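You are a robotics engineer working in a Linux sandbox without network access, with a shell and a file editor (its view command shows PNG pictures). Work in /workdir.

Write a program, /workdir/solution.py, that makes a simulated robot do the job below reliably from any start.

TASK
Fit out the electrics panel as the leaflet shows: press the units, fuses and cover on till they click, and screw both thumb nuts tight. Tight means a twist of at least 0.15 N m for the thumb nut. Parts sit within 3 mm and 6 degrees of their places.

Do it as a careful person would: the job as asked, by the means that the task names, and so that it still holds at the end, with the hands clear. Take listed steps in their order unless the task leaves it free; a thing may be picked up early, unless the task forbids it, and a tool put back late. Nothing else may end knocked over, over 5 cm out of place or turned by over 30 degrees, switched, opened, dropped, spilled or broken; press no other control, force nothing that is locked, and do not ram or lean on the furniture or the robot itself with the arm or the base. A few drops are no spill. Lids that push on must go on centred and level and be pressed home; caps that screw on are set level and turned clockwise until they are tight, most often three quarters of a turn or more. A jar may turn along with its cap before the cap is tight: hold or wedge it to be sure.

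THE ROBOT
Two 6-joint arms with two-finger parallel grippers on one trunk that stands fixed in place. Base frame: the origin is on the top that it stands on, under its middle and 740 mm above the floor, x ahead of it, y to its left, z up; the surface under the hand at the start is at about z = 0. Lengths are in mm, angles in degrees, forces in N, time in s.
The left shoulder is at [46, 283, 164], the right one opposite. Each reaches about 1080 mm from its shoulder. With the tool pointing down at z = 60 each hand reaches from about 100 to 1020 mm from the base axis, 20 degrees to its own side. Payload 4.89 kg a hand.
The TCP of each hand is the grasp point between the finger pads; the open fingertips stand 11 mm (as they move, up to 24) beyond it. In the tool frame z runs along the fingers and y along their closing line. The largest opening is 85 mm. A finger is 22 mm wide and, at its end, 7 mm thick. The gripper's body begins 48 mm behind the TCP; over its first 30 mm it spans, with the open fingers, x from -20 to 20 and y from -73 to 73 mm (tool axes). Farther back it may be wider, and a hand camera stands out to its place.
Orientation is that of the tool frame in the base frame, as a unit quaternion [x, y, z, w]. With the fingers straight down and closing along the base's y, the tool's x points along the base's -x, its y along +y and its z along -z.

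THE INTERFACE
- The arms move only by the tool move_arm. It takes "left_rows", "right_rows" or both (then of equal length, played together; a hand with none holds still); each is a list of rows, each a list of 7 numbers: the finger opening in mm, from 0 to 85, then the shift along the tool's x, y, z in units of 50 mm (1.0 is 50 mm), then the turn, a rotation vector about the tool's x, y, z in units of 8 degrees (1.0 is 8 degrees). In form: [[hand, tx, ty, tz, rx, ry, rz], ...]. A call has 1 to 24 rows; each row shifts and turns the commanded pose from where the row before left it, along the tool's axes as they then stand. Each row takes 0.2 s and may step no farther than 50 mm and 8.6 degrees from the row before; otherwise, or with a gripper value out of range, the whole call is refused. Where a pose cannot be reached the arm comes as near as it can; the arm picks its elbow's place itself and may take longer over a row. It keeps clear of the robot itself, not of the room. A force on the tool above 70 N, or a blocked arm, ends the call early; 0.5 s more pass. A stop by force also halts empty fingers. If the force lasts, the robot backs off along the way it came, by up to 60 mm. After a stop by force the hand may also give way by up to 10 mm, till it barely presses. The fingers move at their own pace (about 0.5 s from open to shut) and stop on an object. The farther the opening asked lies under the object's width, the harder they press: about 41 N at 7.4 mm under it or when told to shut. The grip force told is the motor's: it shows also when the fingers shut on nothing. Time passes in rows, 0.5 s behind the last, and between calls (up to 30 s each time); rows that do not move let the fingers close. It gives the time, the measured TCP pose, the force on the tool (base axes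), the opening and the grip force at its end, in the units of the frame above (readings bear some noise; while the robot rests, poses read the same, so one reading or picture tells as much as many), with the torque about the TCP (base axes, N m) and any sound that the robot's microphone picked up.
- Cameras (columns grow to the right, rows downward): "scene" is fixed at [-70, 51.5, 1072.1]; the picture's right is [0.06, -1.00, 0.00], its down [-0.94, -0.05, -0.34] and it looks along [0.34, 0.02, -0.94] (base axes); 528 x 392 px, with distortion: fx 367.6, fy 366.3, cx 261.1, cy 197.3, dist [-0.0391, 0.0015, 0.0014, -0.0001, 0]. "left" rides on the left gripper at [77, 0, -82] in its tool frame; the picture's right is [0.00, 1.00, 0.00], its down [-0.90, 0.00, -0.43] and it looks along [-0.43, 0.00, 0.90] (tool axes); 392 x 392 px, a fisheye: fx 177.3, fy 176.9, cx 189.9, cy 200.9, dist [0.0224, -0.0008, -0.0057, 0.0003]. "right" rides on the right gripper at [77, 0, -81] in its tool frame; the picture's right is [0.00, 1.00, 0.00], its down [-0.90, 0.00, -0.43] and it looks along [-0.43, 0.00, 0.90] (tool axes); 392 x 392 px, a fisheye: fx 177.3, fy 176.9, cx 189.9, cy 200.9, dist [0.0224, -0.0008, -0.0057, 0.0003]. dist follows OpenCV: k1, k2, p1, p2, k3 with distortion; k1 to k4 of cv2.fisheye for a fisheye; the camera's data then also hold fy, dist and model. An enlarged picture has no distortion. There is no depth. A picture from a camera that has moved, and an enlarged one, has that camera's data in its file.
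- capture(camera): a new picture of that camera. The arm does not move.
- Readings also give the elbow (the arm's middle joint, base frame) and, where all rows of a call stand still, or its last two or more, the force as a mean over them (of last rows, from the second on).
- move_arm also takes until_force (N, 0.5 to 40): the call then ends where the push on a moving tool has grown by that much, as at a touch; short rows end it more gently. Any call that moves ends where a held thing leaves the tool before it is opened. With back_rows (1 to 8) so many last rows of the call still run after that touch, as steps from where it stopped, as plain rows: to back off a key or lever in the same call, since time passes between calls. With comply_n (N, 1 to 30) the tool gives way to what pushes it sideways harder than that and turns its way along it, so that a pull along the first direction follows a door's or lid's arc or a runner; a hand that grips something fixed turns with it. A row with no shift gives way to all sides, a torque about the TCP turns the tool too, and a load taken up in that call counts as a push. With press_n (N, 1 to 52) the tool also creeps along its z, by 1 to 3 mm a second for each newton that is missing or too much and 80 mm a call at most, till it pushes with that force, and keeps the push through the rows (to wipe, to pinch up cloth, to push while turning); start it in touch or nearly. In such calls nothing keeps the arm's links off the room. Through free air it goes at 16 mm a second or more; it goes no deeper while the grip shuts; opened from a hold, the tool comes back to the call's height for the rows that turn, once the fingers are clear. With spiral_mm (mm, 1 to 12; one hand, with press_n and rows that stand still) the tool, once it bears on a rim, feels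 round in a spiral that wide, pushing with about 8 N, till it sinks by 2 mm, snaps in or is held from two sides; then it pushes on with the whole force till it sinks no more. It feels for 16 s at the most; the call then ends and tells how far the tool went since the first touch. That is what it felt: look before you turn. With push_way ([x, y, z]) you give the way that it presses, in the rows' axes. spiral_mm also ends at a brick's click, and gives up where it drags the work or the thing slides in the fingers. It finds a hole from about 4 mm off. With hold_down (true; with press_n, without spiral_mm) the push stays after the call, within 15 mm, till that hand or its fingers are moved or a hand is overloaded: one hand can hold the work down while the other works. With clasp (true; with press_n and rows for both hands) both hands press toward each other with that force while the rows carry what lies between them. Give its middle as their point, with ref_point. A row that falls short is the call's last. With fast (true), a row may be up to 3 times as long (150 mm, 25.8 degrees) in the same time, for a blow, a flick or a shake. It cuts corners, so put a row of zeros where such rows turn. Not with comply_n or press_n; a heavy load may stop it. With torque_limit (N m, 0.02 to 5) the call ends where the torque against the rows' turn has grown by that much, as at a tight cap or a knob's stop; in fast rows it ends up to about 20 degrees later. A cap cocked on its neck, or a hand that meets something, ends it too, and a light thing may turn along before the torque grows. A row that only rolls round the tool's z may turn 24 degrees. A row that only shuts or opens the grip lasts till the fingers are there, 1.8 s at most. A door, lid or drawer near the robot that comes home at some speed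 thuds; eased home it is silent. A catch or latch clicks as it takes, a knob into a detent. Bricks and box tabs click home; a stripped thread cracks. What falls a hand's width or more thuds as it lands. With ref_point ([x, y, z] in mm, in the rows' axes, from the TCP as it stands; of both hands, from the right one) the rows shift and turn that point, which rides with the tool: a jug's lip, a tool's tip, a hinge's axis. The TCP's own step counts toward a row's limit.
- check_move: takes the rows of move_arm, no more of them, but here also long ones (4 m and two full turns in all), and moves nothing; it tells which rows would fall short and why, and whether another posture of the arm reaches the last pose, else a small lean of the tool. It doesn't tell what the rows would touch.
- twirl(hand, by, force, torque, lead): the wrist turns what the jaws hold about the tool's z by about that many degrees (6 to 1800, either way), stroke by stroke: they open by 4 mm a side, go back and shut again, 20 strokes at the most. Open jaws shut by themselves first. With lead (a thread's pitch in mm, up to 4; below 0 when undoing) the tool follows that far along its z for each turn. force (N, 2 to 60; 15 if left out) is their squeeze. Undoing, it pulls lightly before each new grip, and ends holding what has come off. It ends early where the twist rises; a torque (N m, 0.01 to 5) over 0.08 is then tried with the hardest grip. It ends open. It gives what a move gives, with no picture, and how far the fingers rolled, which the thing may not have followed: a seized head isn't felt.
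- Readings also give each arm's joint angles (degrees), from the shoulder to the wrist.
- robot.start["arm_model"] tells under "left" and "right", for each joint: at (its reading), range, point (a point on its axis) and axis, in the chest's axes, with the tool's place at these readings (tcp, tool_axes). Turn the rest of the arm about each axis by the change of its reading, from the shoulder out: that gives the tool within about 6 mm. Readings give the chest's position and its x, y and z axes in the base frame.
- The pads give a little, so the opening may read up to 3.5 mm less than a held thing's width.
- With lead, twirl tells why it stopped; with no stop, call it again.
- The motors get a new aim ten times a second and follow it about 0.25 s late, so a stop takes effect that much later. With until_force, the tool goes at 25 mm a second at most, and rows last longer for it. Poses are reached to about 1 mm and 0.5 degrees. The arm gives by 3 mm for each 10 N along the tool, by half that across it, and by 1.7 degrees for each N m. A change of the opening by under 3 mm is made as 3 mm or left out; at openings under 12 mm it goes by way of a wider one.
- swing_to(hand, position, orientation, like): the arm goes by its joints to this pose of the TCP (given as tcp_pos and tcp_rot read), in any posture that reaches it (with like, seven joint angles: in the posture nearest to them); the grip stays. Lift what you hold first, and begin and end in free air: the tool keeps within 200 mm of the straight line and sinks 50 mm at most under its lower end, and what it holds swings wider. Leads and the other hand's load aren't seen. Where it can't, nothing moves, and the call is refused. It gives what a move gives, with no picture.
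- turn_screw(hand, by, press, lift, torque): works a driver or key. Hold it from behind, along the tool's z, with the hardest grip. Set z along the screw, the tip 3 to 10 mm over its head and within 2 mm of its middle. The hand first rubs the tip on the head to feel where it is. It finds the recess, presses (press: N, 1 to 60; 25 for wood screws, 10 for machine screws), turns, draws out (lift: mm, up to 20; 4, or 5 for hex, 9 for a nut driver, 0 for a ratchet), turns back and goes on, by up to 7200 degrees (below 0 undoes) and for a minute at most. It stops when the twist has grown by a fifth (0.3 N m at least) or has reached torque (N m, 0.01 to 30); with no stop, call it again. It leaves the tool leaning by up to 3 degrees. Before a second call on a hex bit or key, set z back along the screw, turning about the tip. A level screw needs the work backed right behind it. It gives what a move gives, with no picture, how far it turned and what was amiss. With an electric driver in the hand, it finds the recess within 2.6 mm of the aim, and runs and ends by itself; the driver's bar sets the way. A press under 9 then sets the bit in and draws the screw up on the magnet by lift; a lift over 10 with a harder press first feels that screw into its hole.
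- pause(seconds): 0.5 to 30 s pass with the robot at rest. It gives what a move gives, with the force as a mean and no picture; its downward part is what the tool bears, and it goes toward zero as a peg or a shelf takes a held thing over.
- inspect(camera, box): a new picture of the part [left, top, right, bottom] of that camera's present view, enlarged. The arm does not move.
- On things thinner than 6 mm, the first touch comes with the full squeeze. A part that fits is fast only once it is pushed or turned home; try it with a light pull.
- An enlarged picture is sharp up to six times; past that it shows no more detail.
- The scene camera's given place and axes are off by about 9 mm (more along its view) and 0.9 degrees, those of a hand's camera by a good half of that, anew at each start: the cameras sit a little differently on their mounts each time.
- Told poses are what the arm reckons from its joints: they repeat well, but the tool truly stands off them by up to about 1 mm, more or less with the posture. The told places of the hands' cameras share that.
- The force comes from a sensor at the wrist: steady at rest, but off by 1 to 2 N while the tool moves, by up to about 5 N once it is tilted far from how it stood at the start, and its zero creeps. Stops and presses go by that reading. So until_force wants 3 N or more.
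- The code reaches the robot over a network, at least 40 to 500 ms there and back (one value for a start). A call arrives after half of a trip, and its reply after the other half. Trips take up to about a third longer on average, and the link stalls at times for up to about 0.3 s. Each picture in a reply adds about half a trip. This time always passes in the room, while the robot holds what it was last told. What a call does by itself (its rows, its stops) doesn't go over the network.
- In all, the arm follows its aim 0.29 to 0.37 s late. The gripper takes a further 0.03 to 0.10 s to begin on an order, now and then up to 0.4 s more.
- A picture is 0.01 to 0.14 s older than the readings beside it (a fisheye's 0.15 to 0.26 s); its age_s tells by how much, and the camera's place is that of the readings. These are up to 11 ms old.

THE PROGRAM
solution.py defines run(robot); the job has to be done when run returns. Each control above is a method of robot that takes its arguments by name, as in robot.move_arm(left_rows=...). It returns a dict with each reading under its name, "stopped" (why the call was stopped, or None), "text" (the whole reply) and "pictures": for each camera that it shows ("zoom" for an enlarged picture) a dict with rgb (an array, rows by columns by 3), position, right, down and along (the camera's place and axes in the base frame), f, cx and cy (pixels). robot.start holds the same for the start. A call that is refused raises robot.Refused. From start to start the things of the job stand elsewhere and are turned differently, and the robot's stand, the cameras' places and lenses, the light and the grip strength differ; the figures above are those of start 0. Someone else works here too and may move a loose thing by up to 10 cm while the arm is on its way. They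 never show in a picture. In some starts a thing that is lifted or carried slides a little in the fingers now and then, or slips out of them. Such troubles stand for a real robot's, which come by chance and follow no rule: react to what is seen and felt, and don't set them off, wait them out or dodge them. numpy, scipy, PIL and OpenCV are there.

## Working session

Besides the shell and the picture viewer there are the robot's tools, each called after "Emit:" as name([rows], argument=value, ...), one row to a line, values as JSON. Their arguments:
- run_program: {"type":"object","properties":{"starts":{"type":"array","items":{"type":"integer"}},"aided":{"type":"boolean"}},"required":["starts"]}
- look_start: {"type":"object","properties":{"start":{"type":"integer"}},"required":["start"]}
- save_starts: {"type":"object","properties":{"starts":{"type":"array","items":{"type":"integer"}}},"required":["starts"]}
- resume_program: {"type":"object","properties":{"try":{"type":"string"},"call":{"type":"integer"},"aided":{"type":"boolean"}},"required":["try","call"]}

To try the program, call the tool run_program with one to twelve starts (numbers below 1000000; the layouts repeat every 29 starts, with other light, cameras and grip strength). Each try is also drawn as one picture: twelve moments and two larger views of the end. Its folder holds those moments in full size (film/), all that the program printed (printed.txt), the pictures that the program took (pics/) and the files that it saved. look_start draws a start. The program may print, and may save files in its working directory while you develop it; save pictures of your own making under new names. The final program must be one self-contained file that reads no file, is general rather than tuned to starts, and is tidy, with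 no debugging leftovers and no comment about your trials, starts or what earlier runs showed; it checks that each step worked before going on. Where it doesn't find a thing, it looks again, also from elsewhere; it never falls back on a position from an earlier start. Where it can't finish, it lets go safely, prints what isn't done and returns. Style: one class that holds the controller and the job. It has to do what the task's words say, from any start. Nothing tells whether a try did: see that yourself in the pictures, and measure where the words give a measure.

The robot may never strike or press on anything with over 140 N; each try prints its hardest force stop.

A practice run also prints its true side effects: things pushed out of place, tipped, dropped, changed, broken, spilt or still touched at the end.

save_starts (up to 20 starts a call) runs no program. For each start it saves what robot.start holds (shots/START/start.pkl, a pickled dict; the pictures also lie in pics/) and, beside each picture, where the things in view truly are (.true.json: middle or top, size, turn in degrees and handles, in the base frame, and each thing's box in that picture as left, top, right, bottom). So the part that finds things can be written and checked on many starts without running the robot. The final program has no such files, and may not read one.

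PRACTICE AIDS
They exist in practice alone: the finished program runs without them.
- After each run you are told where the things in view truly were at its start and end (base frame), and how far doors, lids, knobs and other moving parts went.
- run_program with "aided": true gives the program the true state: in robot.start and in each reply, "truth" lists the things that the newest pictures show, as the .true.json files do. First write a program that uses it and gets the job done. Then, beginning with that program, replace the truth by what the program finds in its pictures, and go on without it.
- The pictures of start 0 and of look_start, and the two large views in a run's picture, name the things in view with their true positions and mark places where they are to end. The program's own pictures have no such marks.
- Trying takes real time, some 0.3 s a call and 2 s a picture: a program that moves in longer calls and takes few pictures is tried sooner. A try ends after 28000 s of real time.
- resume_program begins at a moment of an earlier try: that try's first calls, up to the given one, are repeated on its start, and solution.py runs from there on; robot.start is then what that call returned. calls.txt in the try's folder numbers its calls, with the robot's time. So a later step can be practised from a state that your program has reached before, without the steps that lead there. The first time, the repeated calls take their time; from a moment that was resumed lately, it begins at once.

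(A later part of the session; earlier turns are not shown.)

View /tmp/a.png

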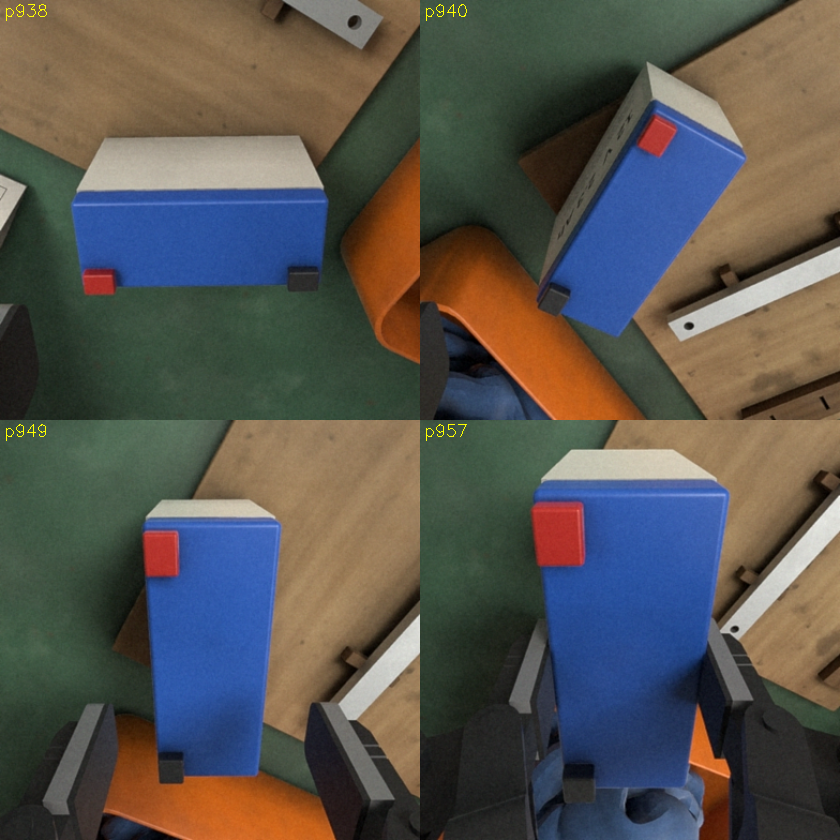

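```bash
cd /workdir; sed -n 1,392p dev/src/o_hold.py
```

```text
    # ------------------------------------------------------------------------
    # Taking parts
    # ------------------------------------------------------------------------

    def examine(self, part):
        """Looks at a part and its neighbours from close by and from several sides, to find just how they lie."""
        point = part.pose[:3, 3]
        doubts = misses_at(part, point)
        group = [other for other in self.neighbours(part, 25) if not other.examined] + [part]
        for hand in self.hands_for(point)[::-1 if doubts == 2 else 1]:
            if self.on_panel(point, 0) and doubts != 1 and not part.entered:
                rounds = [[view] * len(group) for view in self.compare(part, self.first_views_of(part, hand, 4))]
            else:
                rounds = [[self.look(hand, one.pose[:3, 3], 1.15 * one.radius + 16) for one in group]
                          for _ in self.tour(hand, point, part.radius, part)]
            if len(rounds) > 1:
                break
        part.examined = False
        for one, views in zip(group, zip(*rounds)):
            T, quality = None, 0.0
            for spread in (6, 12, 8):
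                if quality < 0.8:
                    found = self.search(one, views, one.pose[:3, 3], spread, fine=True)
                    T, quality = max((T, quality), found, key=lambda fit: fit[1])
            self.note_exam(one, views, T, quality)
            if quality > (0.45 if doubts and one is part else 0.6):
                one.pose, one.examined = self.tidied(one, T, views), True
        if not part.examined:
            part.misses.append(point)
            self.lose(part, point)
            raise RuntimeError("it was not made out from close by")
        return hand

    def tidied(self, part, T, views):
        """Settles what outlines do not tell: a nut's boss may point up or down, the bar is alike on both sides,
        and an upright flasher hides its plug."""
        if part.name == "thumb nut" and abs(T[2, 2]) > 0.7:
            flipped, upright = sorted([T, T @ pose(4 * Z, turn(X * 180))], key=lambda way: way[2, 2])
            _, boss = fit_edges(NUT_BOSS, flipped, views, (1, 0.7, 0.6, 0.5), 0.3, (0.4,) * 6)
            return flipped if boss > 0.22 else upright
        if part.name == "clamp bar" and T[2, 2] < 0:
            return T @ pose(rotation=turn(Y * 180))
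        if part.name == "flasher" and T[2, 2] > 0.9:
            return frame(T[:3, 3], T[:3, 2], part.pose[:3, 0])
        return T

    def neighbours(self, part, gap):
        """The other loose parts that may lie within the gap of this one, the nearest first."""
        def apart(other):
            return separation(part.shape.solids, part.pose[None], placed(other.shape.solids, other.pose))[0]

        loose = [other for other in self.parts if other is not part and other.pose is not None and not other.fitted]
        return sorted([other for other in loose if apart(other) < gap], key=apart)

    def lose(self, part, point):
        """Forgets where the part is, but for the point that it was last at."""
        if part.hand:
            self.held[part.hand] = None
        part.pose, part.hand, part.last_at = None, None, np.array([*point[:2], 15.0])

    def hands_for(self, point):
        """Both hands, first the one that is better placed to work at the point."""
        reaches = {hand: np.linalg.norm(point[:2] - ARM_BASE[:2] * [1, SIDE[hand]]) for hand in HANDS}
        return sorted(HANDS, key=lambda hand: reaches[hand] + 1000 * (reaches[hand] < 270))

    def arm_worth(self, hand, poses, solids, other=None):
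        """How well the arm takes the tool to all these poses: less near joint ends and near things."""
        joints = [solve_arm(hand, T) for T in poses]
        if any(q is None for q in joints) or np.ptp(joints, axis=0).max() > 70:
            return -np.inf
        room = self.room(hand, joints, NO_BALLS, solids, other).min()
        spare = np.minimum(joints - JOINT_RANGE[:, 0], JOINT_RANGE[:, 1] - joints).min()
        return -np.inf if room < 8 or spare < 3 else min(room, 30) / 30 + min(spare, 25) / 50 - 1.5

    def finger_room(self, part, hold, tools):
        """The gaps from the fingers, as they let go at these poses on the panel, to all that is fitted earlier."""
        earlier = itertools.takewhile(lambda other: other is not part, self.parts)
        solids = PANEL.solids + BOARD[:2] + [s for other in earlier for s in placed(other.shape.solids, other.seat)]
        return separation(fingers(hold.width + RELEASE, hold.width), tools, solids)

    def limit_bites(self, part):
        """Works out how deep the fingers may take the part from above and still have room at its place."""
        bites = np.arange(2, 34, 0.5)
        for hold in part.holds:
            top = part.shape.size[2] / 2 + tip_reach(hold.width)
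            grasps = np.array([frame(Z * (top - bite), -Z, np.cross(hold.axis, -Z)) for bite in bites])
            free = np.array([self.finger_room(part, hold, part.seat @ turned @ grasps)
                             for turned in part.turns[:4]]) > 0.3
            free = free.all(0) if part.name == "thumb nut" else free.any(0)
            hold.deepest = bites[np.argmin(np.r_[free, False]) - 1] - 1.5 if free[0] else 0

    def seatings(self, part, hand, hold, grasp, slack=0.0):
        """Yields the part's poses on the panel at which the hand can seat it when held like this, with their worths."""
        if can_fit_by(part, hold, grasp[None], slack)[0]:
            seats = part.seat @ np.array(part.turns)
            solids = self.obstacles(but=part, near=(apply(self.panel[hand], part.seat[:3, 3]), 400))
            for seat, gap in zip(seats, self.finger_room(part, hold, seats @ grasp)):
                T = self.panel[hand] @ seat @ grasp
                worth = self.arm_worth(hand, [T, moved(T, 60 * Z)], solids) if gap > 0.2 - slack / 2 else -np.inf
                if worth > -np.inf:
                    yield worth + min(gap, 3) / 4, seat

    def best_seating(self, part):
        """How the held part is best set on the panel; None if it cannot be."""
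        options = self.seatings(part, part.hand, part.hold, inverse(part.in_hand), slack=3.0)
        return max(options, key=lambda option: option[0], default=(0, None))[1]

    def floors(self, solids, below=PANEL_TOP + 1):
        """The mat, the board and the panel as far as their tops are below a height, and the other solids."""
        flat = [np.ptp(s.corners[..., :2], axis=(0, 1)).min() > 175 and s.corners[..., 2].max() < below for s in solids]
        return list(itertools.compress(solids, flat)), list(itertools.compress(solids, np.logical_not(flat)))

    def floors_under(self, part, solids):
        """The floors that the part rests on, set to the height at which it was seen to, and the other solids."""
        floors, others = self.floors(solids, min(apply(part.pose, part.shape.hull)[:, 2].min() + 5, PANEL_TOP + 1))
        gap = separation(part.shape.solids, part.pose[None], floors)[0]
        return placed(floors, pose(Z * gap * (abs(gap) < 3))), others

    def open_for(self, part, hold, grasps, floors, others):
        """For each grasp: the best opening to come with, what the room for it is worth, and the gap to the floor."""
        tools, openings = part.pose @ grasps, [w for w in hold.width + np.array([14, 9, 6]) if w <= 85]
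        above = np.array([separation(fingers(w, hold.width), tools, floors) for w in openings])
        beside = np.array([np.minimum(separation(fingers(w, hold.width), tools, others) + 0.5,
                                      separation(gripper(w), grasps, part.shape.solids))
                           for w in openings]) * (above > 0.4)
        best = beside.max(0)
        worth = np.where(best > 1.5, 0.6 * np.log(best.clip(1, 6) / 6), -np.inf)
        return np.array(openings)[beside.argmax(0)], worth, above[-1]

    def grasps_on(self, part, floors, others):
        """Yields grasps by the part's faces: those that it can be fitted by at once, and those to pass it on from."""
        down = -part.pose[2, :3]
        for hold in holds_of(part, unit(np.cross(Z, down) + 1e-6 * X), 6):
            if abs(hold.axis @ down) > (0.7 if hold.breadth else 0.45):
                continue
            steepest = unit(down - hold.axis * (hold.axis @ down))
            square = max([Z, -Z, np.cross(Z, hold.axis), np.cross(hold.axis, Z)], key=lambda way: way @ down)
            leans = [turn(hold.axis * angle) @ steepest for angle in (0, 12, -12, 25, -25)]
            for way in [square] + [way for way in leans if angle_between(way, square) > 7]:
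                if angle_between(way, down) > 50:
                    continue
                g = grasps_of(part, hold, way, centred=angle_between(way, -Z) < 1 and not hold.breadth)
                worth = g.worth - angle_between(way, down) / 60 - min(angle_between(way, square), 30) / 40
                keep = np.flatnonzero(separation(gripper(hold.width), part.pose @ g.tools, floors) > 0.4)
                keep = keep[np.argsort(-worth[keep] - can_fit_by(part, hold, g.tools[keep]))[:70]]
                if not len(keep):
                    continue
                openings, room, above = self.open_for(part, hold, g.tools[keep], floors, others)
                worth = worth[keep] + room - self.random.uniform(0, 0.4 * part.snags)
                onward = np.maximum(onward_worth(part, hold, g.tools[keep]), -3) - 1
                at_once = np.where(can_fit_by(part, hold, g.tools[keep]), worth, -np.inf)
                for direct, total in ((True, at_once), (False, worth + onward)):
                    for i in np.argsort(-total)[:4]:
                        yield Record(worth=total[i], hold=hold, grasp=g.tools[keep[i]], opening=openings[i],
                                     above=above[i], direct=direct)

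    def plan_pick(self, part, hands):
        """Yields the grasps that a hand can come to, the best first."""
        solids, around = self.obstacles(but=part), self.obstacles(but=part, near=(part.pose[:3, 3], 220))
        floors, others = self.floors_under(part, around)
        close = [s for s in others if gaps(part.pose[:3, 3], [s]) < part.radius + 90]
        options = [Record(**{**vars(g), "worth": g.worth - 0.3 * rank, "hand": hand, "grasp": g.grasp @ flip})
                   for g in self.grasps_on(part, floors, close) if g.worth > -np.inf
                   for rank, hand in enumerate(hands) for flip in (np.eye(4), HALF_TURN)]
        checked = []
        for option in sorted(options, key=lambda option: -option.worth):
            while checked and max(c.worth for c in checked) > option.worth:
                checked.sort(key=lambda c: c.worth)
                yield checked.pop()
            T = part.pose @ option.grasp
            line = np.array([backed(T, distance) for distance in (0, 25, 50, 90, 130)])
            option.worth += self.arm_worth(option.hand, [*line[::2], moved(T, 20 * Z)], solids)
            if option.worth > -np.inf:
                whole = gripper(option.opening)
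                option.guard = separation(whole, line, GUARDED).min()
                spare = min(separation(whole[-3:], line, around).min() - 6, option.guard,
                            separation(whole, line[1:], others).min() - 2)
                seatings = self.seatings(part, option.hand, option.hold, option.grasp)
                if spare > 0 and (not option.direct or any(seatings)):
                    option.worth -= max(8 - spare, 0) / 12
                    checked.append(option)
        yield from sorted(checked, key=lambda c: -c.worth)

    def ways_to_pick(self, part, hands):
        """The best few grasps. Poor ones are among them only when other things have failed."""
        good = itertools.takewhile(lambda plan: plan.worth > -7 - part.snags / 2, self.plan_pick(part, hands))
        return itertools.islice(good, 20)

    def would_free(self, part, other, T):
        """Whether the part could be picked up if the other one, or it itself, lay at T or (for None) were gone."""
        place, other.pose = other.pose, T
        freed = any(self.ways_to_pick(part, HANDS))
        other.pose = place
        return freed

    def in_reach(self, hand, T):
        """Asks the robot whether its own guard lets the tool go straight on to T."""
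        step = inverse(self.aim[hand]) @ T
        row = np.r_[self.jaws[hand], step[:3, 3] / 50, turn_of(step) / 8].tolist()
        return "fall short" not in self.robot.check_move(**{hand + "_rows": [row]})["text"]

    def pick(self, part, seen_by, may_clear=True):
        """Picks the part up. If there is no way to, it picks up a neighbour that is in the way or drags the part."""
        barred, tries = -np.inf, 0
        for plan in self.ways_to_pick(part, [seen_by, OTHER[seen_by]]):
            if plan.guard < barred + 1.5 or tries > 7:
                continue
            hand, T, tries = plan.hand, part.pose @ plan.grasp, tries + 1
            rise = 22 + tip_reach(plan.hold.width) - apply(inverse(plan.grasp), part.shape.hull)[:, 2].min()
            self.make_room(hand, T[:3, 3])
            line = [backed(T, distance) for distance in np.linspace(rise, max(rise, 130), 4)]
            joints = [solve_arm(hand, T) for T in line]
            if any(q is None for q in joints):
                continue
            rooms = self.room(hand, joints, hand_balls(plan.opening), self.obstacles(but=part))
            outside = line[np.argmax(rooms.clip(None, 12))]
            try:
                self.go(hand, outside, plan.opening)
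            except RuntimeError:
                self.trouble()
                continue
            if self.in_reach(hand, T):
                return self.take(part, plan, line[0], outside)
            barred = min(plan.guard, 12)
        part.snags += 1
        if part.name == "battery" and abs(part.pose[2, 0]) > 0.8 and (plan := self.plan_raising(part)):
            return self.raise_up(part, plan)
        for other in self.neighbours(part, 60) if may_clear and part.snags % 3 else ():
            if self.would_free(part, other, None):
                return self.pick(other, self.examine(other), may_clear=False)
        return self.drag(part, self.plan_drag(part))

    def take(self, part, plan, over, outside):
        """Goes from outside to just over the part, corrects the aim by a picture, grasps the part and lifts it out."""
        hand = plan.hand
        self.say("plan", hand, plan.direct, round(plan.worth, 2), plan.hold.width, plan.grasp[:3, 3], over[:3, 2] * 10, round(plan.guard))
        self.slide(hand, over, step=25, exact=1.9)
        view = self.look(hand, part.pose[:3, 3], 1.1 * part.radius + 10)
        view.screens += self.screens(part, part.pose[:3, 3])
        found, borne = self.refit(part.shape, part.pose, view, 1.4, (2, 2, 0.1, 0.2, 0.2, 1))
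        self.note('pre', part, view, found, borne)
        if borne < 0.35 or np.linalg.norm(difference(found, part.pose)[:3]) > 4:
            self.slide(hand, outside, step=25)
            raise RuntimeError("it is no longer where it was")
        T = found @ plan.grasp
        self.slide(hand, backed(T, np.linalg.norm((over - part.pose @ plan.grasp)[:3, 3]) - 18), exact=1.9)
        part.pose = found
        try:
            self.close_on(hand, part, plan.hold, T, plan.opening, 3.0 if plan.above < 2.5 else 0.0)
            part.picks, part.passes, part.snags = part.picks + 1, 0, 0
            self.slide(hand, moved(self.aim[hand], 12 * Z), step=6)
        finally:
            self.slide(hand, moved(outside, 12 * Z), step=20)
        self.measure_held(part)

    def spot_worth(self, part, point, solids):
        """How well a part could be picked up from the spot: more for room round it, and away from the arms' bases."""
        walls = [s for s in solids if s.corners[..., 2].max() > point[2] + 1]
        bases = np.linalg.norm(point[:2] - ARM_BASE[:2] * [[1, 1], [1, -1]], axis=1).min()
        room = np.clip(gaps(point + 3 * Z, walls) - part.radius + 10, 1, 80)
        return 1.5 * np.log(room) + min(bases, 330) / 100 + min(bases, 210) / 15

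    def stances(self, part, solids):
        """Poses at which the shut fingertips rest on the part, flat or by an edge; roomy and upright ones first."""
        body, shut, count = placed(part.shape.solids, part.pose), gripper(0), 3000
        leans = self.random.choice([0, 0, 14, -14, 24, -24, 33, -33, 40, -40], count)
        under, astray = self.random.uniform(-6, 6, (count, 2)), self.random.uniform(-1, 1, (count, 2)) * part.radius / 3
        tools = np.array([pointing_down((0, 0, 0), self.random.uniform(0, 360)) @ pose(rotation=turn(X * lean))
                          for lean in leans])
        tips = np.c_[under[:, 0], np.where(leans, -6.6 * np.sign(tools[:, 2, 1]), under[:, 1]),
                     np.full(count, tip_reach(0))]
        targets = body[0].corners.mean((0, 1)) + np.c_[astray, np.zeros(count)]
        tools[:, :3, 3] = targets - np.einsum("nij,nj->ni", tools[:, :3, :3], tips)
        for _ in range(5):
            tools[:, 2, 3] -= separation(shut[:2], tools, body).clip(None, 0)
        room = np.minimum(separation(shut, tools, GUARDED) - 1, separation(shut, tools, solids) - 1.5)
        worth = (room.clip(None, 8) / 8 - np.abs(leans) / 30 - np.abs(under[:, 0]) / 10
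                 - np.linalg.norm(astray, axis=1) / 4)
        return np.array([tools[i] for i in np.argsort(-worth) if room[i] > 0][:120])

    def slides(self, part, start, around):
        """Free ways for the part to slide and turn on its ground, as series of motions; those to roomy spots first."""
        centre, floors, options = start[:3, 3], self.floors(around)[0], []
        bearings = np.arange(0, 360, 20) + self.random.uniform(0, 20)
        along_board = turn_of(self.panel["left"])[2] + np.add.outer([0, 90, 180, 270], [-3, 0, 3]).ravel()
        short = itertools.product(bearings, (9, 20, 36, 60, 95), (0, 22, -22, 45, -45, 68, -68, 90))
        long = itertools.product(along_board, (150, 200, 250, 330), [0])
        distances = [gaps(centre, [s]) - part.radius for s in around]
        for bearing, length, angle in itertools.chain(short, long):
            shift = length * turn(Z * bearing) @ X
            shares = np.linspace(0, 1, max(length // 6, abs(angle) // 4) + 2)
            motions = np.array([pose(centre + share * shift, turn(Z * share * angle)) @ pose(-centre)
                                for share in shares])
            close = [s for s, distance in zip(around, distances) if distance < length + 5]
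            room = separation(part.shape.solids, pose(Z) @ motions @ start, close)
            grounds = heights(centre + shares[2:, None] * shift, floors)
            free = room.min() > min(room[0] - 0.5, 0) and room[-1] > 0
            if free and np.ptp(grounds) < 1 and self.in_work_area((centre + shift)[None])[0]:
                worth = self.spot_worth(part, np.r_[(centre + shift)[:2], grounds[-1]], around)
                options.append((worth - length / 100 - abs(angle) / 90 + self.random.normal(0, 0.5), motions))
        return [motions for _, motions in sorted(options, key=lambda option: -option[0])]

    def plan_drag(self, part):
        """A hand, its pose on the part, and motions that take the part to, or toward, where it can be picked up."""
        centre, solids, shut = part.pose[:3, 3], self.obstacles(but=part), gripper(0)
        around = sum(self.floors_under(part, self.obstacles(but=part, near=(centre, 450))), [])
        slides, stances = self.slides(part, part.pose, around), self.stances(part, around)
        ends = [motions[-1] @ part.pose for motions in slides]
        farthest = sorted(ends, key=lambda T: -np.linalg.norm(T[:3, 3] - centre))[:4]
        onward = (motions[-1] @ T for T in farthest for motions in self.slides(part, T, around)[:25])
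        freed = (T for T in itertools.chain(ends[:200], onward) if self.would_free(part, part, T))
        goals = list(itertools.islice(freed, 6))
        left = [min((np.linalg.norm(difference(goal, T) * [1, 1, 1, 0.4, 0.4, 0.4]) for goal in goals), default=0)
                for T in ends]
        for motions in (slides[i] for i in np.argsort(np.round(left), kind="stable") if len(stances)):
            fit = stances
            for motion in motions[::-2]:
                fit = fit[(separation(shut, motion @ fit, GUARDED) > 1)
                          & (separation(shut, motion @ fit, around) > 1.5)]
            for T, hand in itertools.product(fit[:12], self.hands_for(centre)):
                over = np.array([backed(moved(motion @ T, 12 * Z), back) for motion in motions[[0, -1]]
                                 for back in (0, 25, 50, 100)])
                if (self.arm_worth(hand, [*over[1::2], T, *(motions[::-2] @ T)], solids) > -np.inf
                        and separation(shut, over, GUARDED + around).min() > 1):
                    return Record(hand=hand, tool=T, motions=motions)
        raise RuntimeError("no way was found to grasp it")

    def drag(self, part, plan):
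        """Presses lightly on the part with the shut fingertips and draws it along."""
        hand, T, start = plan.hand, plan.tool, part.pose
        self.say("drag", hand, T[:3, 3], T[:3, 2] * 10, difference(plan.motions[-1] @ start, start))
        self.make_room(hand, T[:3, 3])
        self.go(hand, backed(moved(T, 12 * Z), 100), 0)
        self.slide(hand, backed(moved(T, 12 * Z), 10), step=25, exact=1.9)
        self.slide(hand, moved(T, 8 * Z), exact=1.9)
        self.lose(part, start[:3, 3])
        if self.feel(hand, moved(T, -6 * Z), 3, 1):
            touch, heavy = self.aim[hand], part.name == "battery"
            pressing = moved(touch, -(2.2 + 3 * heavy) * Z)
            self.slide(hand, pressing)
            self.follow(hand, list(plan.motions @ pressing), until_force=13 + 5 * heavy)
            part.pose, part.examined = self.tool(hand) @ inverse(touch) @ start, False
        self.tell(hand, plan.motions[-1] @ T, "dragged")
        self.slide(hand, moved(self.tool(hand), 12 * Z), step=6)
        self.slide(hand, backed(self.aim[hand], 100), step=20)

    def plan_raising(self, battery):
        """A hand, its grasp on a terminal of the battery that lies on its side, and motions that stand it up."""
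        centre, out = battery.pose[:3, 3], battery.pose[:3, 2]
        solids, axis = self.obstacles(but=battery), unit(np.cross(out, Z))
        others = self.floors_under(battery, self.obstacles(but=battery, near=(centre, 400)))[1]
        pivot = apply(battery.pose, battery.shape.size / 2 * [-np.sign(battery.pose[2, 0]), 0, -1])
        best, shares = (-np.inf, None), np.linspace(0, 1, 25)
        choices = itertools.product(battery.shape.solids[2:], (1, -1), (0, 15, 30), (-25, 0, 25, 50))
        for terminal, side, lag, slide in choices:
            point = apply(battery.pose, terminal.corners.mean((0, 1)))
            T = backed(frame(point + 8 * out - 3 * Z, turn(axis * -8) @ -Z, side * out), tip_reach(13))
            tilts = np.array([pose(pivot + share * (slide * out + Z), turn(axis * 80 * share)) @ pose(-pivot)
                              for share in shares])
            motions = tilts @ np.array([pose(point, turn(axis * -lag * share)) @ pose(-point) for share in shares])
            standing = pose(pivot + slide * out + Z, turn(axis * 90)) @ pose(-pivot) @ battery.pose
            tools = np.array([moved(T, 80 * Z), *(motions[::4] @ T), moved(motions[-1] @ T, 40 * Z)])
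            stages = np.array([standing, *(tilts[4::4] @ battery.pose)])
            room = min(separation(battery.shape.solids, stages, others).min(),
                       separation(gripper(30), tools, others + GUARDED).min(), 20)
            for hand in HANDS if room > 2 else ():
                reach = min(self.arm_worth(hand, pair, solids) for pair in zip(tools, tools[1:]))
                worth = reach + room / 10 - lag / 30 - abs(slide) / 50 + self.random.normal(0, 0.1 * battery.snags)
                if worth > best[0]:
                    best = (worth, Record(hand=hand, tool=T, motions=motions))
        return best[1]

    def raise_up(self, battery, plan):
        """On its side the battery is too wide for the fingers, so it is stood up by a terminal."""
        hand, T, out = plan.hand, plan.tool, battery.pose[:3, 2]
        self.say("raise", hand, T[:3, 3], T[:3, 2] * 10, T[:3, 0] * 10, difference(plan.motions[-1] @ battery.pose, battery.pose))
        self.make_room(hand, T[:3, 3])
        self.go(hand, moved(T, 6 * out + 80 * Z), 28)
        self.slide(hand, moved(T, 6 * out + 50 * Z), step=20, exact=1.9)
        self.feel(hand, moved(T, 6 * out), 4, 3)
        self.feel(hand, moved(self.aim[hand], -10 * out), 3, 1)
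        self.tell(hand, T, "at terminal")
        self.lose(battery, battery.pose[:3, 3])
        if self.grip(hand, 0) > 8:
            self.tell(hand, T, "gripped")
            self.follow(hand, list(plan.motions @ self.aim[hand]), until_force=25)
            self.tell(hand, plan.motions[-1] @ T, "raised")
        self.grip(hand, 30)
        self.slide(hand, moved(self.tool(hand), 40 * Z), step=10)

    def close_on(self, hand, part, hold, T, opening, beyond):
```

```bash
cd /workdir/dev; cat src/e_regions.py | grep -v '^ *\[\?[-0-9. ,]*\]*,\?)\?$' | cut -c1-150 | sed -n 1,215p; sed -n 392,440p src/o_hold.py
```

```text
# ----------------------------------------------------------------------------
# Finding shapes by their colours. A sight is a view whose pixels tell, for each
# colour, how much they speak for (+1) or against (-1) a surface of that colour.
# ----------------------------------------------------------------------------
# A small network tells colours apart in dim light and in glare: some units weigh the colour_terms, and each of the
# COLOURS weighs the units.
UNIT_WEIGHTS = np.float32([
    (-1.7, -0.9, -1.7, -3.0, -0.8, -2.9, -0.1, -2.0, 0.1, 2.0, -2.1, 1.9, -1.0, 2.8, 0.6, -0.9, -0.3, -1.8),
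    (-1.0, -7.9, -1.5, 0.7, -1.9, -2.8, 3.0, -1.7, -1.4, 1.2, 2.8, -1.6, -0.9, -1.9, 0.2, -2.6, 0.5, -1.8),
    (-0.2, 3.5, 5.4, -1.6, -0.3, 3.0, 5.1, 2.7, 4.2, 0.4, -3.0, 1.7, 1.8, -0.6, 0.4, -3.6, 6.0, -2.7),
    (0.3, -1.4, 0.1, 2.4, 0.0, 1.0, 0.3, 0.6, 1.7, -0.4, -0.8, -2.0, -1.4, -0.2, 0.0, 0.9, -0.6, 1.3),
    (2.7, 2.2, 3.7, -2.1, -0.9, -1.5, -4.2, 2.5, -6.8, -0.1, 4.9, -1.1, 1.3, -3.3, 1.4, 1.3, -0.7, 2.5),
    (0.3, 0.8, -1.3, 2.0, -3.0, 2.0, -0.2, 7.0, 0.2, 1.7, 0.7, -0.1, -0.1, 0.2, -1.2, 0.7, -0.1, -0.4),
    (0.7, -0.3, -2.9, 0.1, 6.6, -1.4, 0.2, -3.0, -6.2, -0.3, 2.3, 0.5, -8.2, 0.2, 0.3, 9.5, -4.2, 0.5),
    (-0.4, -0.2, -0.2, 0.9, 2.2, -0.4, -0.6, -0.2, -3.5, 0.2, -0.3, -0.3, 2.1, -0.8, 4.2, 0.1, 3.1, -1.4),
    (-7.3, -2.6, -0.7, 2.5, -3.2, -7.2, 6.0, -1.1, 2.0, -8.1, -1.1, -4.9, 1.1, 2.3, -1.2, 0.7, -0.5, -1.9),
    (-1.5, -7.8, 6.7, -4.5, -1.3, 0.3, 5.7, 1.7, -1.6, -1.2, -3.2, 3.4, 4.1, 4.2, 0.9, -4.2, 3.2, -6.5),
    (-0.1, 2.1, 0.4, 0.9, -0.5, 2.1, -0.9, -0.3, 1.9, -1.4, 0.7, 0.6, -1.1, 0.1, -4.3, -0.6, -2.5, 0.0),
    (4.4, -2.0, -1.2, -29.2, -27.3, 3.0, -0.5, -5.4, 2.1, -1.3, -0.3, 2.9, 2.1, 2.2, -3.1, 0.2, -5.9, 3.1)])
COLOUR_WEIGHTS = np.float32([
    (-2.5, 1.4, -1.2, -2.1, -0.8, -0.9, -1.5, 1.0, -0.6, 0.9, 1.6, 1.0, 0.4, -1.0, 0.5, 1.0, 0.5, 1.3, -2.0),
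    (-1.0, -0.9, -2.2, 1.5, -0.4, 0.2, 0.0, -2.3, 0.6, -0.6, 0.3, -2.6, 0.9, 1.5, -0.2, -1.9, 1.3, -2.2, -0.6),
    (2.2, 1.6, -1.4, 2.7, 0.1, 0.2, 0.8, 0.8, 0.6, -0.7, 1.6, -0.3, -0.5, 0.0, 0.0, -0.2, 0.3, -0.8, -0.4),
    (1.8, 1.5, 0.1, -0.8, 0.1, -0.1, -0.1, 1.6, -0.3, -0.1, -2.4, -0.5, -0.9, 0.7, -0.1, -0.1, 0.2, -0.2, -1.1),
    (2.8, -2.6, 1.6, 0.6, 0.3, -0.6, -0.1, -1.6, 1.7, 1.4, -2.5, -0.3, -0.4, -0.5, -1.2, 0.5, 1.0, 0.9, 1.3),
    (0.6, 0.2, 2.1, -0.3, -0.4, -0.4, 0.3, 0.8, -1.6, 1.0, 1.7, 0.1, -2.1, 0.5, -2.2, -1.1, 0.5, 0.9, -1.1),
    (1.3, 0.8, -0.1, -0.8, -0.4, 0.0, 1.7, 0.6, -0.2, 0.5, -0.4, 1.5, 1.9, 0.3, -1.3, 0.1, 0.1, 0.0, 0.5),
    (-3.1, 0.0, 1.0, -1.2, -0.2, 2.1, -2.2, -0.7, 0.8, -1.4, -1.3, -0.1, 2.0, -0.9, 1.0, 0.7, -2.6, -0.5, 1.5),
    (-2.1, -1.9, 0.1, 0.5, 1.7, -0.6, 1.1, -0.2, -0.9, -1.1, 1.5, 1.1, -1.3, -0.7, 3.4, 1.0, -1.5, 0.6, 2.0)])
GROUND = [COLOURS.index("mat"), COLOURS.index("wood")]
WARM = [COLOURS.index("orange"), COLOURS.index("yellow")]  # these look alike where they shine and so are pale
GROUND_CHROMA = np.array([(-0.21, -0.15), (0.18, -0.26)])
def chroma(rgb):
    """Two numbers for the colour, whatever the brightness, and one for the brightness."""
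    logs = np.log(rgb.astype(np.float32) + 12)
    return logs @ np.float32([[1, 0, 1 / 3], [-1, -1, 1 / 3], [0, 1, 1 / 3]])
def colour_cast(views):
    """How the colours of the mat and the board differ in these pictures from those under white light."""
    pixels = np.vstack([chroma(view.rgb[::6, ::6]).reshape(-1, 3)[:, :2] for view in views])
    cast = np.zeros(2)
    for width in (0.12, 0.09, 0.07, 0.06, 0.06):
        misses = pixels[:, None] - GROUND_CHROMA - cast
        weights = np.exp(-np.sum(misses ** 2, 2) / (2 * width ** 2))
        cast += np.einsum("ij,ijk->k", weights, misses) / weights.sum()
    return cast
def colour_terms(view, cast):
    """For each pixel: its colour and saturation, the colours far round it and close by, and how rough it is there."""
    white = np.float32([*cast, 4.7])
    own = chroma(cv2.GaussianBlur(view.rgb, (0, 0), 0.8)) - white
    usual = cv2.medianBlur(cv2.resize(view.rgb, None, fx=0.25, fy=0.25, interpolation=cv2.INTER_AREA), 31)
    far, near = chroma(cv2.resize(usual, own.shape[1::-1])) - white, cv2.GaussianBlur(own, (0, 0), 3)
    rough = np.sqrt(cv2.GaussianBlur((own - near)[..., 2] ** 2, (0, 0), 3))
    return np.dstack([np.ones_like(rough), own, np.hypot(own[..., 0], own[..., 1]), far, near, rough])
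def evidence(view, cast):
    if "evidence" not in view.tones:
        terms = colour_terms(view, cast)
        shares = softmax(COLOUR_WEIGHTS[:, 0] + np.tanh(terms @ UNIT_WEIGHTS) @ COLOUR_WEIGHTS[:, 1:].T, -1)
        shares[..., WARM] += shares[..., WARM[::-1]] * (terms[..., 4:5] < 0.35)
        ground = shares[..., GROUND].sum(-1, keepdims=True)
        odds = np.log((shares + 0.02) / (ground + 0.3 * (1 - ground - shares).clip(0) + 0.02))
        least = np.interp(view.rgb.min(2), (200, 245), (-1, -0.15)).astype(np.float32)  # glare may hide any colour
        view.tones["evidence"] = np.ascontiguousarray((odds / 3).transpose(2, 0, 1)[:GROUND[0]].clip(least, 1))
    return view.tones["evidence"]
def silhouette(view, solids):
    """Which pixels the solids cover, as far as they are wholly before the camera."""
    mask = np.zeros(view.rgb.shape[:2], np.uint8)
    for corners in (s.corners.reshape(-1, 3) for s in solids):
        if apply(inverse(view.camera), corners)[:, 2].min() > 20:
            cv2.fillConvexPoly(mask, cv2.convexHull(project(view, corners).astype(np.int32)), 1)
    return mask > 0
def rays_to_height(view, pixels, height):
    """The points at that height which the pixels show."""
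    rays = np.insert((pixels - view.centre) / view.f, 2, 1, axis=-1) @ view.camera[:3, :3].T
    return view.camera[:3, 3] + rays * (height - view.camera[2, 3]) / rays[..., 2:]
def steepness(view):
    return np.sqrt(sum(np.sum(cv2.Sobel(tone(view, 0.8), cv2.CV_32F, *order) ** 2, 2)
                       for order in ((1, 0), (0, 1)))) / 8
def sharpness(view, least):
    """For each pixel: whether an edge of at least that steepness runs through it (0 to 1)."""
    return 1 - 1 / (1 + (steepness(view) / least) ** 4)
def dotted(view, points, width):
    """Which pixels lie round the points, within the width (mm)."""
    mask, uv = np.zeros(view.rgb.shape[:2], np.uint8), project(view, points)
    for u, v in uv[in_picture(view, uv, -8)].round().astype(int):
        cv2.circle(mask, (int(u), int(v)), round(width * view.f / view.camera[2, 3] * 1.2), 1, -1)
    return mask > 0
def changes(view, before, cast, parts):
    """The view with only those colours and edges that have come since the earlier view and are not the parts'."""
    pixels = np.stack(np.meshgrid(*map(np.arange, view.rgb.shape[1::-1])), -1).astype(float)
    uv = project(before, rays_to_height(view, pixels, PANEL_TOP))
    now = evidence(view, cast)
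    then = np.array([cv2.dilate(sample(one, uv), np.ones((5, 5))) for one in evidence(before, cast)])
    old_edges = cv2.dilate(sample(steepness(before), uv), np.ones((3, 3)))
    fresh = (2 - 2.6 * old_edges / (steepness(view) + 0.004)).clip(0, 1)
    for part in sorted(parts, key=lambda part: apply(part.pose, part.shape.hull)[:, 2].max()):
        skin, solids = part.shape.skin, placed(part.shape.solids, part.pose)
        m = visible_edges(part.shape, part.pose, view)
        for colour in set(skin.colours):
            then[colour, dotted(view, apply(part.pose, skin.points[skin.colours == colour]), 3.5)] = 1
        printed = silhouette(view, [s for s in solids if s.colour == "light"])
        fresh[silhouette(view, solids)], fresh[printed], then[COLOURS.index("dark"), printed] = 1, 0, 0.5
        ticks = np.linspace(-2, 2, 5)[:, None, None] * part.shape.edges.ways[m.index] @ part.pose[:3, :3].T
        fresh[dotted(view, (m.world + ticks).reshape(-1, 3), 1.4)] = 0
    edges = cv2.GaussianBlur(fresh * sharpness(view, 0.03), (0, 0), 3)
    maps = np.minimum(now, 0) + np.maximum((now - then) / 2, 1.5 * edges * now).clip(0, 1)
    before.tones.clear()
    return Record(**{**vars(view), "tones": {"evidence": maps}, "fresh": fresh})
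def alike(one, other):
    """Whether two colours may be taken for each other."""
    return one == other or {one, other} == {"dark", "light"}
def sight(view, cast, point, radius, blur, solids, size=96):
    """The evidence round the point, blurred by so many mm. What the robot or the solids hide counts for nothing,
    nor does their colour where they lie behind."""
    eye = view.camera[:3, 3]
    distance = np.linalg.norm(point - eye)
    camera = frame(eye, point - eye, view.camera[:3, 0])
    grid = np.stack(np.meshgrid(*[np.linspace(-radius, radius, size)] * 2), -1)
    plane = point + grid @ camera[:3, :2].T
    uv = project(view, plane)
    some = plane[1::3, 1::3].reshape(-1, 3)
    blind = hidden(some, eye, view.screens, 2.0) | shaded(some, eye, *view.arms)
    known = np.ones((GROUND[0], len(some)), bool)
    for s in solids:
        if gaps(eye + np.linspace(0, 1.8, 25)[:, None] * (point - eye), [s]).min() < 1.5 * radius + 20:
            front = hidden(some, eye, [s], 1.0)
            blind |= front
            if COLOURS.index(s.colour) < len(known) and view.fresh is None:
                known[COLOURS.index(s.colour)] &= ~hidden(eye + 1.8 * (some - eye), eye, [s], 1.0)
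    def full(mask):
        return mask.reshape(size // 3, -1).repeat(3, 0).repeat(3, 1)
    shown = in_picture(view, uv, 1) & ~full(blind)
    shown[[0, -1]] = shown[:, [0, -1]] = False
    maps = [sample(plain, uv) * shown for plain in evidence(view, cast)]
    sigma = blur * size / (2 * radius)
    maps = [cv2.GaussianBlur(np.where(full(sure), one, np.minimum(one, 0)), (0, 0), sigma)
            for one, sure in zip(maps, known)]
    shades = sample(tone(view, max(0.8, 0.7 * radius / size * view.f / distance)), uv)
    du, dv = (cv2.Sobel(shades, cv2.CV_32F, *order) / 8 for order in ((1, 0), (0, 1)))
    streaks = np.dstack([np.sum(dv * dv - du * du, 2), -2 * np.sum(du * dv, 2)])
    streaks *= (shown * freshness(view, uv) / (np.sum(du * du + dv * dv, 2) + 0.07 ** 2))[..., None]
    return Record(f=distance * (size - 1) / (2 * radius), size=size, camera=camera, distance=distance,
                  streaks=cv2.GaussianBlur(streaks, (0, 0), sigma) * np.hypot(sigma, 1), maps=np.vstack(maps),
                  shown=shown[size // 3:-size // 3, size // 3:-size // 3].mean())
def seen_in(s, poses, points):
    """The poses in the sight's frame, the direction toward its eye in theirs, and the points' pixels and nearness."""
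    A = np.float32(inverse(s.camera) @ poses)
    v = A[:, :3, :3] @ points.T + A[:, :3, 3:]
    toward = unit(-np.einsum("mij,mi->mj", A[:, :3, :3], v.mean(2))).astype(np.float32)
    near = 1 / np.maximum(v[:, 2], 1)
    u, w = ((v[:, i] * near * np.float32(s.f) + np.float32(s.size - 1) / 2).clip(0, s.size - 1) for i in (0, 1))
    return A, toward, u, w, near
def coverage(skin, poses, sights):
    """For each pose: the evidence summed over the shape as the sights show it, and the shape's area in them."""
    total = np.zeros((2, len(poses)))
    for s in sights:
        _, toward, u, w, near = seen_in(s, poses, skin.points)
        areas = np.maximum(toward @ skin.facing.T, 0) * skin.seen[(toward @ DIRECTIONS.T).argmax(1)] * near ** 2
        found = cv2.remap(s.maps, u, w + np.float32(skin.colours * s.size), cv2.INTER_LINEAR)
        total += np.array([np.sum(areas * found, 1), areas.sum(1)]) * s.distance ** 2
    return total
def likeness(sketch, poses, sights):
    """For each pose: how well the streaks in the sights run along the shape's edges (1 at best)."""
    total = np.zeros(len(poses))
    for s in sights:
        A, toward, u, w, _ = seen_in(s, poses, sketch.points)
        du, dw = np.moveaxis(A[:, :2, :3] @ sketch.ways.T, 1, 0)
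        found = cv2.remap(s.streaks, u, w, cv2.INTER_LINEAR)
        along = (found[..., 0] * (du * du - dw * dw) + found[..., 1] * 2 * du * dw) / (du * du + dw * dw + 1e-6)
        lengths = sketch.lengths[(toward @ DIRECTIONS.T).argmax(1)]
        total += np.sum(lengths * along.clip(-0.3, 1), 1) / (0.7 * lengths.sum(1) + 0.3 * sketch.usual)
    return total / len(sights)
def jittered(poses, spread, random):
    steps = random.normal(size=(len(poses), 6)) * spread * random.uniform(0.2, 1.2, (len(poses), 1))
    result = poses.copy()
    result[:, :3, :3] = turn(steps[:, 3:]) @ poses[:, :3, :3]
    result[:, :3, 3] += steps[:, :3]
    return result
def climb(merit, poses, spread, counts, random, tries=6):
    """Improves ever fewer of the best poses by ever smaller random steps. Returns them, the best first."""
    merits = merit(poses)
    for count, scale in zip(counts, np.geomspace(1, 0.25, len(counts))):
        best = np.argsort(-merits)[:count]
        poses, merits = poses[best], merits[best]
        trials = jittered(poses.repeat(tries, 0), np.multiply(spread, scale), random)
        gains = merit(trials).reshape(-1, tries)
        better = gains.max(1) > merits
        poses[better] = trials.reshape(-1, tries, 4, 4)[better, gains.argmax(1)[better]]
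        merits = np.maximum(merits, gains.max(1))
    return poses[np.argsort(-merits)], -np.sort(-merits)
    def close_on(self, hand, part, hold, T, opening, beyond):
        """Feels its way on to T, or a little beyond till it touches, and shuts the fingers on the part."""
        start, advance = self.aim[hand], tip_reach(hold.width) - tip_reach(opening)
        touched = self.feel(hand, backed(T, 3), step=5)
        if not touched:
            touched = self.feel(hand, backed(T, -beyond - (beyond > 0) * advance), step=1)
        self.tell(hand, T, "close_on")
        if touched:
            self.slide(hand, backed(self.tool(hand), advance + 0.5))
        if (T[:3, 3] - self.tool(hand)[:3, 3]) @ T[:3, 2] > 3.5:
            self.slide(hand, start)
            raise RuntimeError("the fingers met something on the way")
        if not hold.width - 4 < self.grip(hand, hold.width - 12) < hold.width + 1.5:
            self.grip(hand, opening)
            self.slide(hand, start)
            raise RuntimeError("the fingers did not shut on it")
        in_hand = inverse(self.tool(hand)) @ part.pose
        if part.hand:
            self.held[part.hand] = None
        part.hand, part.hold, part.in_hand, self.held[hand] = hand, hold, self.between_pads(hold, in_hand), part

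    def between_pads(self, hold, in_hand):
        """A part's pose in the tool frame once the pads have centred it and turned its faces to them."""
        R = in_hand[:3, :3]
        axis = R @ hold.axis if hold.breadth else unit(Y - R[:, 2] * R[1, 2])
        swing = unit(np.cross(axis, Y * np.sign(axis[1]))) * angle_between(axis, Y * np.sign(axis[1]))
        return pose(in_hand[:3, 3] * [1, 0, 1], turn(swing) @ R)

    def is_held(self, part):
        return self.opening(part.hand) > max(self.jaws[part.hand] + 1.5, part.hold.width - 10)

    def measure_held(self, part):
        """Finds from the hand's own camera how the part sits between the pads."""
        hand = part.hand
        if not self.is_held(part):
            raise RuntimeError("it has slipped out of the fingers")
        self.rest(hand)
        view = self.look(hand, (self.tool(hand) @ part.in_hand)[:3, 3], min(1.1 * part.radius + 8, 75))
        T, borne = self.refit(part.shape, view.tool @ part.in_hand, view, 1.2, (1, 0.5, 1, 0.5, 2, 0.5))
        if borne < 0.5:
            slips = itertools.product((-9, -4.5, 0, 4.5, 9), [0], (-4, 0, 4, 8, 12), [0], (-24, -12, 0, 12, 24), [0])
            fits = [fit_edges(part.shape, view.tool @ nudged(part.in_hand, np.array(slip)), [view],
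                              (2.5, 1.7, 1.2, 1, 0.7, 0.6),
                              0.05, (3, 0.5, 3, 0.5, 8, 0.5), view.tool[:3, :3]) for slip in slips]
            T, borne = max([(T, borne), *((slid, share - 0.08) for slid, share in fits)], key=lambda fit: fit[1])
        self.note("held", part, view, T, borne)
        if borne > 0.35:
            part.in_hand = inverse(view.tool) @ T
```

```bash
cd /workdir/dev; cat dev0.py | cut -c1-200; cat stub_bat.py
```

```text
import os,sys,re,traceback
sys.path.insert(0,'/workdir/dev')
from devutil import *
G=load(); G.pop("run"); globals().update(G)
np.set_printoptions(suppress=True,precision=1,linewidth=200)
class Dev(PanelFitter):
    quiet=False; shots=0
    def say(s,*a): print(f"[{s.robot.calls} {s.reading['clock']:.0f}s]",*a,flush=True,file=open('log.txt','a'))
    def true(s,part,T):
        L=s.robot.truth; L=L['things'] if isinstance(L,dict) else L or []
        L=[t for t in L if kind(t)==part.name]
        if not L: return ''
        t=min(L,key=lambda t:np.linalg.norm(T[:3,3]-t['centre']))
        return f"err {T[:3,3]-t['centre']} tilt {angle_between(T[:3,2],Z):.1f}/{t['tilt']}"+(str([(round(t['centre'][1]),t['centre'][2],t.get('yaw')) for t in L]) if part.name=="thumb nut" and part.en
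    def snap(s,tag,items,view):
        s.shots+=1; cv2.imwrite(f'v{s.shots:03d}_{tag}.jpg',draw(G,items,view)[:,:,::-1])
    def note(s,tag,part,view,T,borne):
        was=view.tool@part.in_hand if part.hand==view.hand else part.pose; d=difference(T,was); R=view.tool[:3,:3]
        s.say(tag,part.name,view.hand,f'b{borne:.2f}',d[:3]@R,d[3:]@R,s.true(part,T),f'v{s.shots+1}'); s.snap(tag,[(part.shape,T)],view)
    def note_panel(s,view,seat,T,borne):
        d=difference(T@seat,s.panel[view.hand]@seat); s.say('panel',f'b{borne:.2f}',d[:3],d[3:],f'v{s.shots+1}'); s.snap('panel',[(PANEL,T)],view)
    def note_plug(s,part,views,T,fits):
        s.shots+=1; s.say('plug',difference(T,part.in_hand),' '.join(f'{turn_of(inverse(part.in_hand)@F)[2]:.0f}:{b:.2f}' for F,b in sorted(fits,key=lambda f:-f[1])[:7]),f'v{s.shots}')
        cv2.imwrite(f'v{s.shots:03d}_plug.jpg',np.hstack([cv2.resize(draw(G,[(part.shape,T)],v),(700,700)) for v in views])[:,:,::-1]); pickle.dump((views,part.in_hand),open('plug.pk','wb'))
    def tell(s,hand,T,tag=''):
        r=s.reading; s.say(tag,'off',difference(s.tool(hand),T),'F',s.force(hand),'M',r[hand+'_ft_torque'],'op',s.opening(hand),[l.split('; the commanded')[0].split('hand): ')[-1] for l in r['text'].s
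    def state(s):
        if not getattr(s,'first_file',None) and s.first_views:
            s.first_file=os.path.abspath('first.pk'); pickle.dump([Record(**{**vars(v),'tones':{}}) for v in s.first_views],open(s.first_file,'wb'))
        return dict(first_file=getattr(s,'first_file',None),mount=s.mount,told_mount=s.told_mount,lens=s.lens,cast=s.cast,panel=s.panel,fixtures=s.fixtures,aim=s.aim,jaws=s.jaws,reading={k:v for k,v i
            parts=[{k:v for k,v in vars(p).items() if k not in('shape','holds')} for p in s.parts])
    def save(s,tag=''):
        pickle.dump(s.state(),open(f'state{s.robot.calls}.pk','wb')); s.say('saved',tag)
    def trouble(s):
        e=sys.exc_info()[1]; s.say('TROUBLE',repr(e)[:200],'|',' '.join(f.name for f in traceback.extract_tb(e.__traceback__)[1:]),s.reading.get('heard') or '')
        if not isinstance(e,RuntimeError): s.say(traceback.format_exc()[-600:])
        s.troubles=getattr(s,'troubles',0)+1
        if s.troubles>s.patience: raise SystemExit('too many troubles')
    patience=10
    drop_rate=0; dice=None; panel_only=False
    def call(s,control,**a):
        hand=next((h for h in HANDS if h+'_rows' in a),None); part=hand and s.held[hand]
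        ks=[]
        if s.drop_rate and part and len(a)==1 and len(a[hand+'_rows'])>3 and not getattr(part,'dropped',0) and s.is_held(part):
            T=s.aim[hand]
            for k,r in enumerate(a[hand+'_rows'][:-2]):
                T=T@pose(np.array(r[1:4])*50,turn(np.array(r[4:])*8))
                if not s.panel_only or s.on_panel(T[:3,3],0): ks.append(k)
            if ks and s.panel_only: part.dropped=1
        if ks and s.dice.random()<s.drop_rate:
            rows=a[hand+'_rows']; k=ks[s.dice.integers(len(ks))]; part.dropped=1
            rows=rows[:k+1]+[[min(85,rows[0][0]+25)]+r[1:] for r in rows[k+1:k+3]]+[[min(85,rows[0][0]+25)]+[0]*6]*2+[[rows[0][0]]+[0]*6]
            r=PanelFitter.call(s,control,**{hand+'_rows':rows[-24:] if len(rows)<25 else rows[:19]+rows[-5:]}); r['stopped']='DROP injected'
            s.say('STOP DROP',part.name,s.tool(hand)[:3,3].round()); return r
        r=PanelFitter.call(s,control,**a)
        if r['stopped'] and 'as was asked' not in r['stopped'] and 'it sank' not in r['stopped'] and control!='twirl' or 'leant' in r['text'] or r.get('heard') and 'snap' not in r['heard']: s.say('STO
        return r
    def in_reach(s,hand,T):
        step = inverse(s.aim[hand]) @ T
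        t=s.robot.check_move(**{hand + "_rows": [np.r_[s.jaws[hand], step[:3, 3] / 50, turn_of(step) / 8].tolist()]})["text"]
        if "fall short" in t: s.say('GUARD',t[:260].replace('\n',' '),T[:3,3],T[:3,2],T[:3,0])
        return "fall short" not in t
    def note_spot(s,part,q):
        if part.pose is None: s.say('spot',part.name,'NONE'); return
        L=[t for t in s.robot.ever.values() if kind(t)==part.name]; e=min([np.linalg.norm(part.pose[:3,3]-t['centre']) for t in L],default=-1)
        if e>8 or q<0.45 or part.misses or part.picks: s.say('spot',part.name,round(q,2),part.pose[:3,3],f'err {e:.0f}')
    def note_exam(s,part,views,T,q):
        if T is None: s.say('exam',part.name,'NONE'); return
        s.say('exam',part.name,views[0].hand,f'q{q:.2f}',T[:3,3].round(),s.true(part,T),f'v{s.shots+1}'); s.shots+=1
        cv2.imwrite(f'v{s.shots:03d}_exam.jpg',np.hstack([draw(G,[(part.shape,T)],v) for v in views])[:,:,::-1])
    def compare(s,part,earlier):
        V=PanelFitter.compare(s,part,earlier); s.shots+=1
        pickle.dump((s.state(),[Record(**{**vars(v),'tones':{}}) for v in V],[next(i for i,f in enumerate(s.first_views) if f is b) for b in earlier],[p is part for p in s.parts].index(True),list(s.ro
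        return V
    def keep(s,views):
        if s.robot.ever and not os.path.exists(f'/workdir/data2/{start_number()}.pkl'):
            pickle.dump(dict(survey=[Record(**{**vars(v),'tones':{}}) for v in views],truth=list(s.robot.ever.values()),told=s.told_mount,mount=s.mount,panel=s.panel),open(f'/workdir/data2/{start_numb
def make(robot,state=None,calls=0):
    r=Spy(robot); r.calls=calls
    if state is None: return Dev(r)
    S=pickle.load(open(state,'rb')); j=Dev.__new__(Dev); j.robot=r; j.reading=robot.start; j.random=np.random.default_rng(0); j.parts=new_parts(); j.held={h:None for h in HANDS}; j.surveyed=True; j.cl
    for p,d in zip(j.parts,S.pop('parts')):
        vars(p).update({k:v for k,v in d.items() if k in('pose','hand','in_hand','fitted','hold','examined','last_at','misses','picks','passes','snags','worked_from','tight','entered')})
        if p.hand: j.held[p.hand]=p
    vars(j).update(S); j.first_views=pickle.load(open(S['first_file'],'rb')) if S.get('first_file') else []
    for v in j.first_views: v.fresh=None
    for p in j.parts: j.limit_bites(p)
    if robot.start: j.reading=robot.start
    return j
def off(run,call):
    return make(Record(start=None,Refused=Exception),sorted(glob.glob(f'/workdir/runs/{run}*/state{call}.pk'),key=len)[0],call)

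def go_on(j,which=range(13)):
    all(j.fit(j.parts[i]) for i in which if not j.parts[i].fitted)
class Replay:
    """serves the recorded pictures of a run, by call number"""
    Refused=Exception
    def __init__(s,run):
        s.dir=glob.glob(f'/workdir/runs/{run}')[0]; s.n=int(s.dir.split('start')[-1]); s.start=pickle.load(open(f'/workdir/shots/{s.n}/start.pkl','rb'))
    def view(s,j,k,hand,opening=85):
        p=json.load(open(f'{s.dir}/pics/{k:03d}_zoom.json')); p=p.get('camera',p) if 'f' not in p else p
        tool=camera_pose(p)@inverse(j.told_mount[hand])
        return Record(rgb=cv2.imread(f'{s.dir}/pics/{k:03d}_zoom.png')[:,:,::-1].copy(),f=p['f'],centre=np.array([p['cx'],p['cy']]),hand=hand,tool=tool,camera=tool@j.mount[hand],tones={},screens=place
    def calls(s): return sorted(int(f.split('/')[-1][:-9]) for f in glob.glob(s.dir+'/pics/*_zoom.png'))
import sys; sys.path.insert(0,'/workdir/dev')
from dev0 import *
import dev0
class Bat(Dev):
    left=4
    def bring(s,part):
        if part.name!=s.target or not s.left: return Dev.bring(s,part)
        s.left-=1; hand=part.hand; seat=s.best_seating(part); s.make_room(hand,(s.panel[hand]@seat)[:3,3]); T=s.panel[hand]@seat@inverse(part.in_hand)
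        poses=[]; s.travel=lambda h,p,e:(poses.extend(p),s.aim.__setitem__(h,p[-1])); A=s.aim[hand]
        try: s.go(hand,moved(T,Z*(part.depth+6+(110 if part.name=='battery' else 30)))); s.slide(hand,moved(T,Z*(part.depth+6)),step=15)
        finally: del s.travel; s.aim[hand]=A
        k=int(len(poses)*s.dice.uniform(.15,.95)); poses=poses[:k+2]
        if len(poses)>12: s.follow(hand,poses[:-12]); poses=poses[-12:]
        steps=[inverse(a)@b for a,b in zip([s.aim[hand]]+poses,poses)]; rows=[np.r_[s.jaws[hand],q[:3,3]/50,turn_of(q)/8].tolist() for q in steps]
        for r in rows[-2:]: r[0]=min(85,part.hold.width+22)
        PanelFitter.call(s,'move_arm',**{hand+'_rows':rows+[[rows[-1][0]]+[0]*6]*2+[[s.jaws[hand]]+[0]*6]*2}); s.aim[hand]=s.tool(hand)
        s.say('STOP DROP',part.name,apply(inverse(s.panel[hand]),s.tool(hand)[:3,3]).round()); raise RuntimeError('injected')
def run(robot):
    j=make(robot); j.__class__=Bat; j.dice=np.random.default_rng(start_number()); j.patience=40; j.target='battery'
    for p in j.parts: j.limit_bites(p)
    j.explore(); j.save(); print('fitted',j.fit(j.parts[9]) or j.parts[9].snags<5 and j.fit(j.parts[9]),'drops',4-j.left)
```

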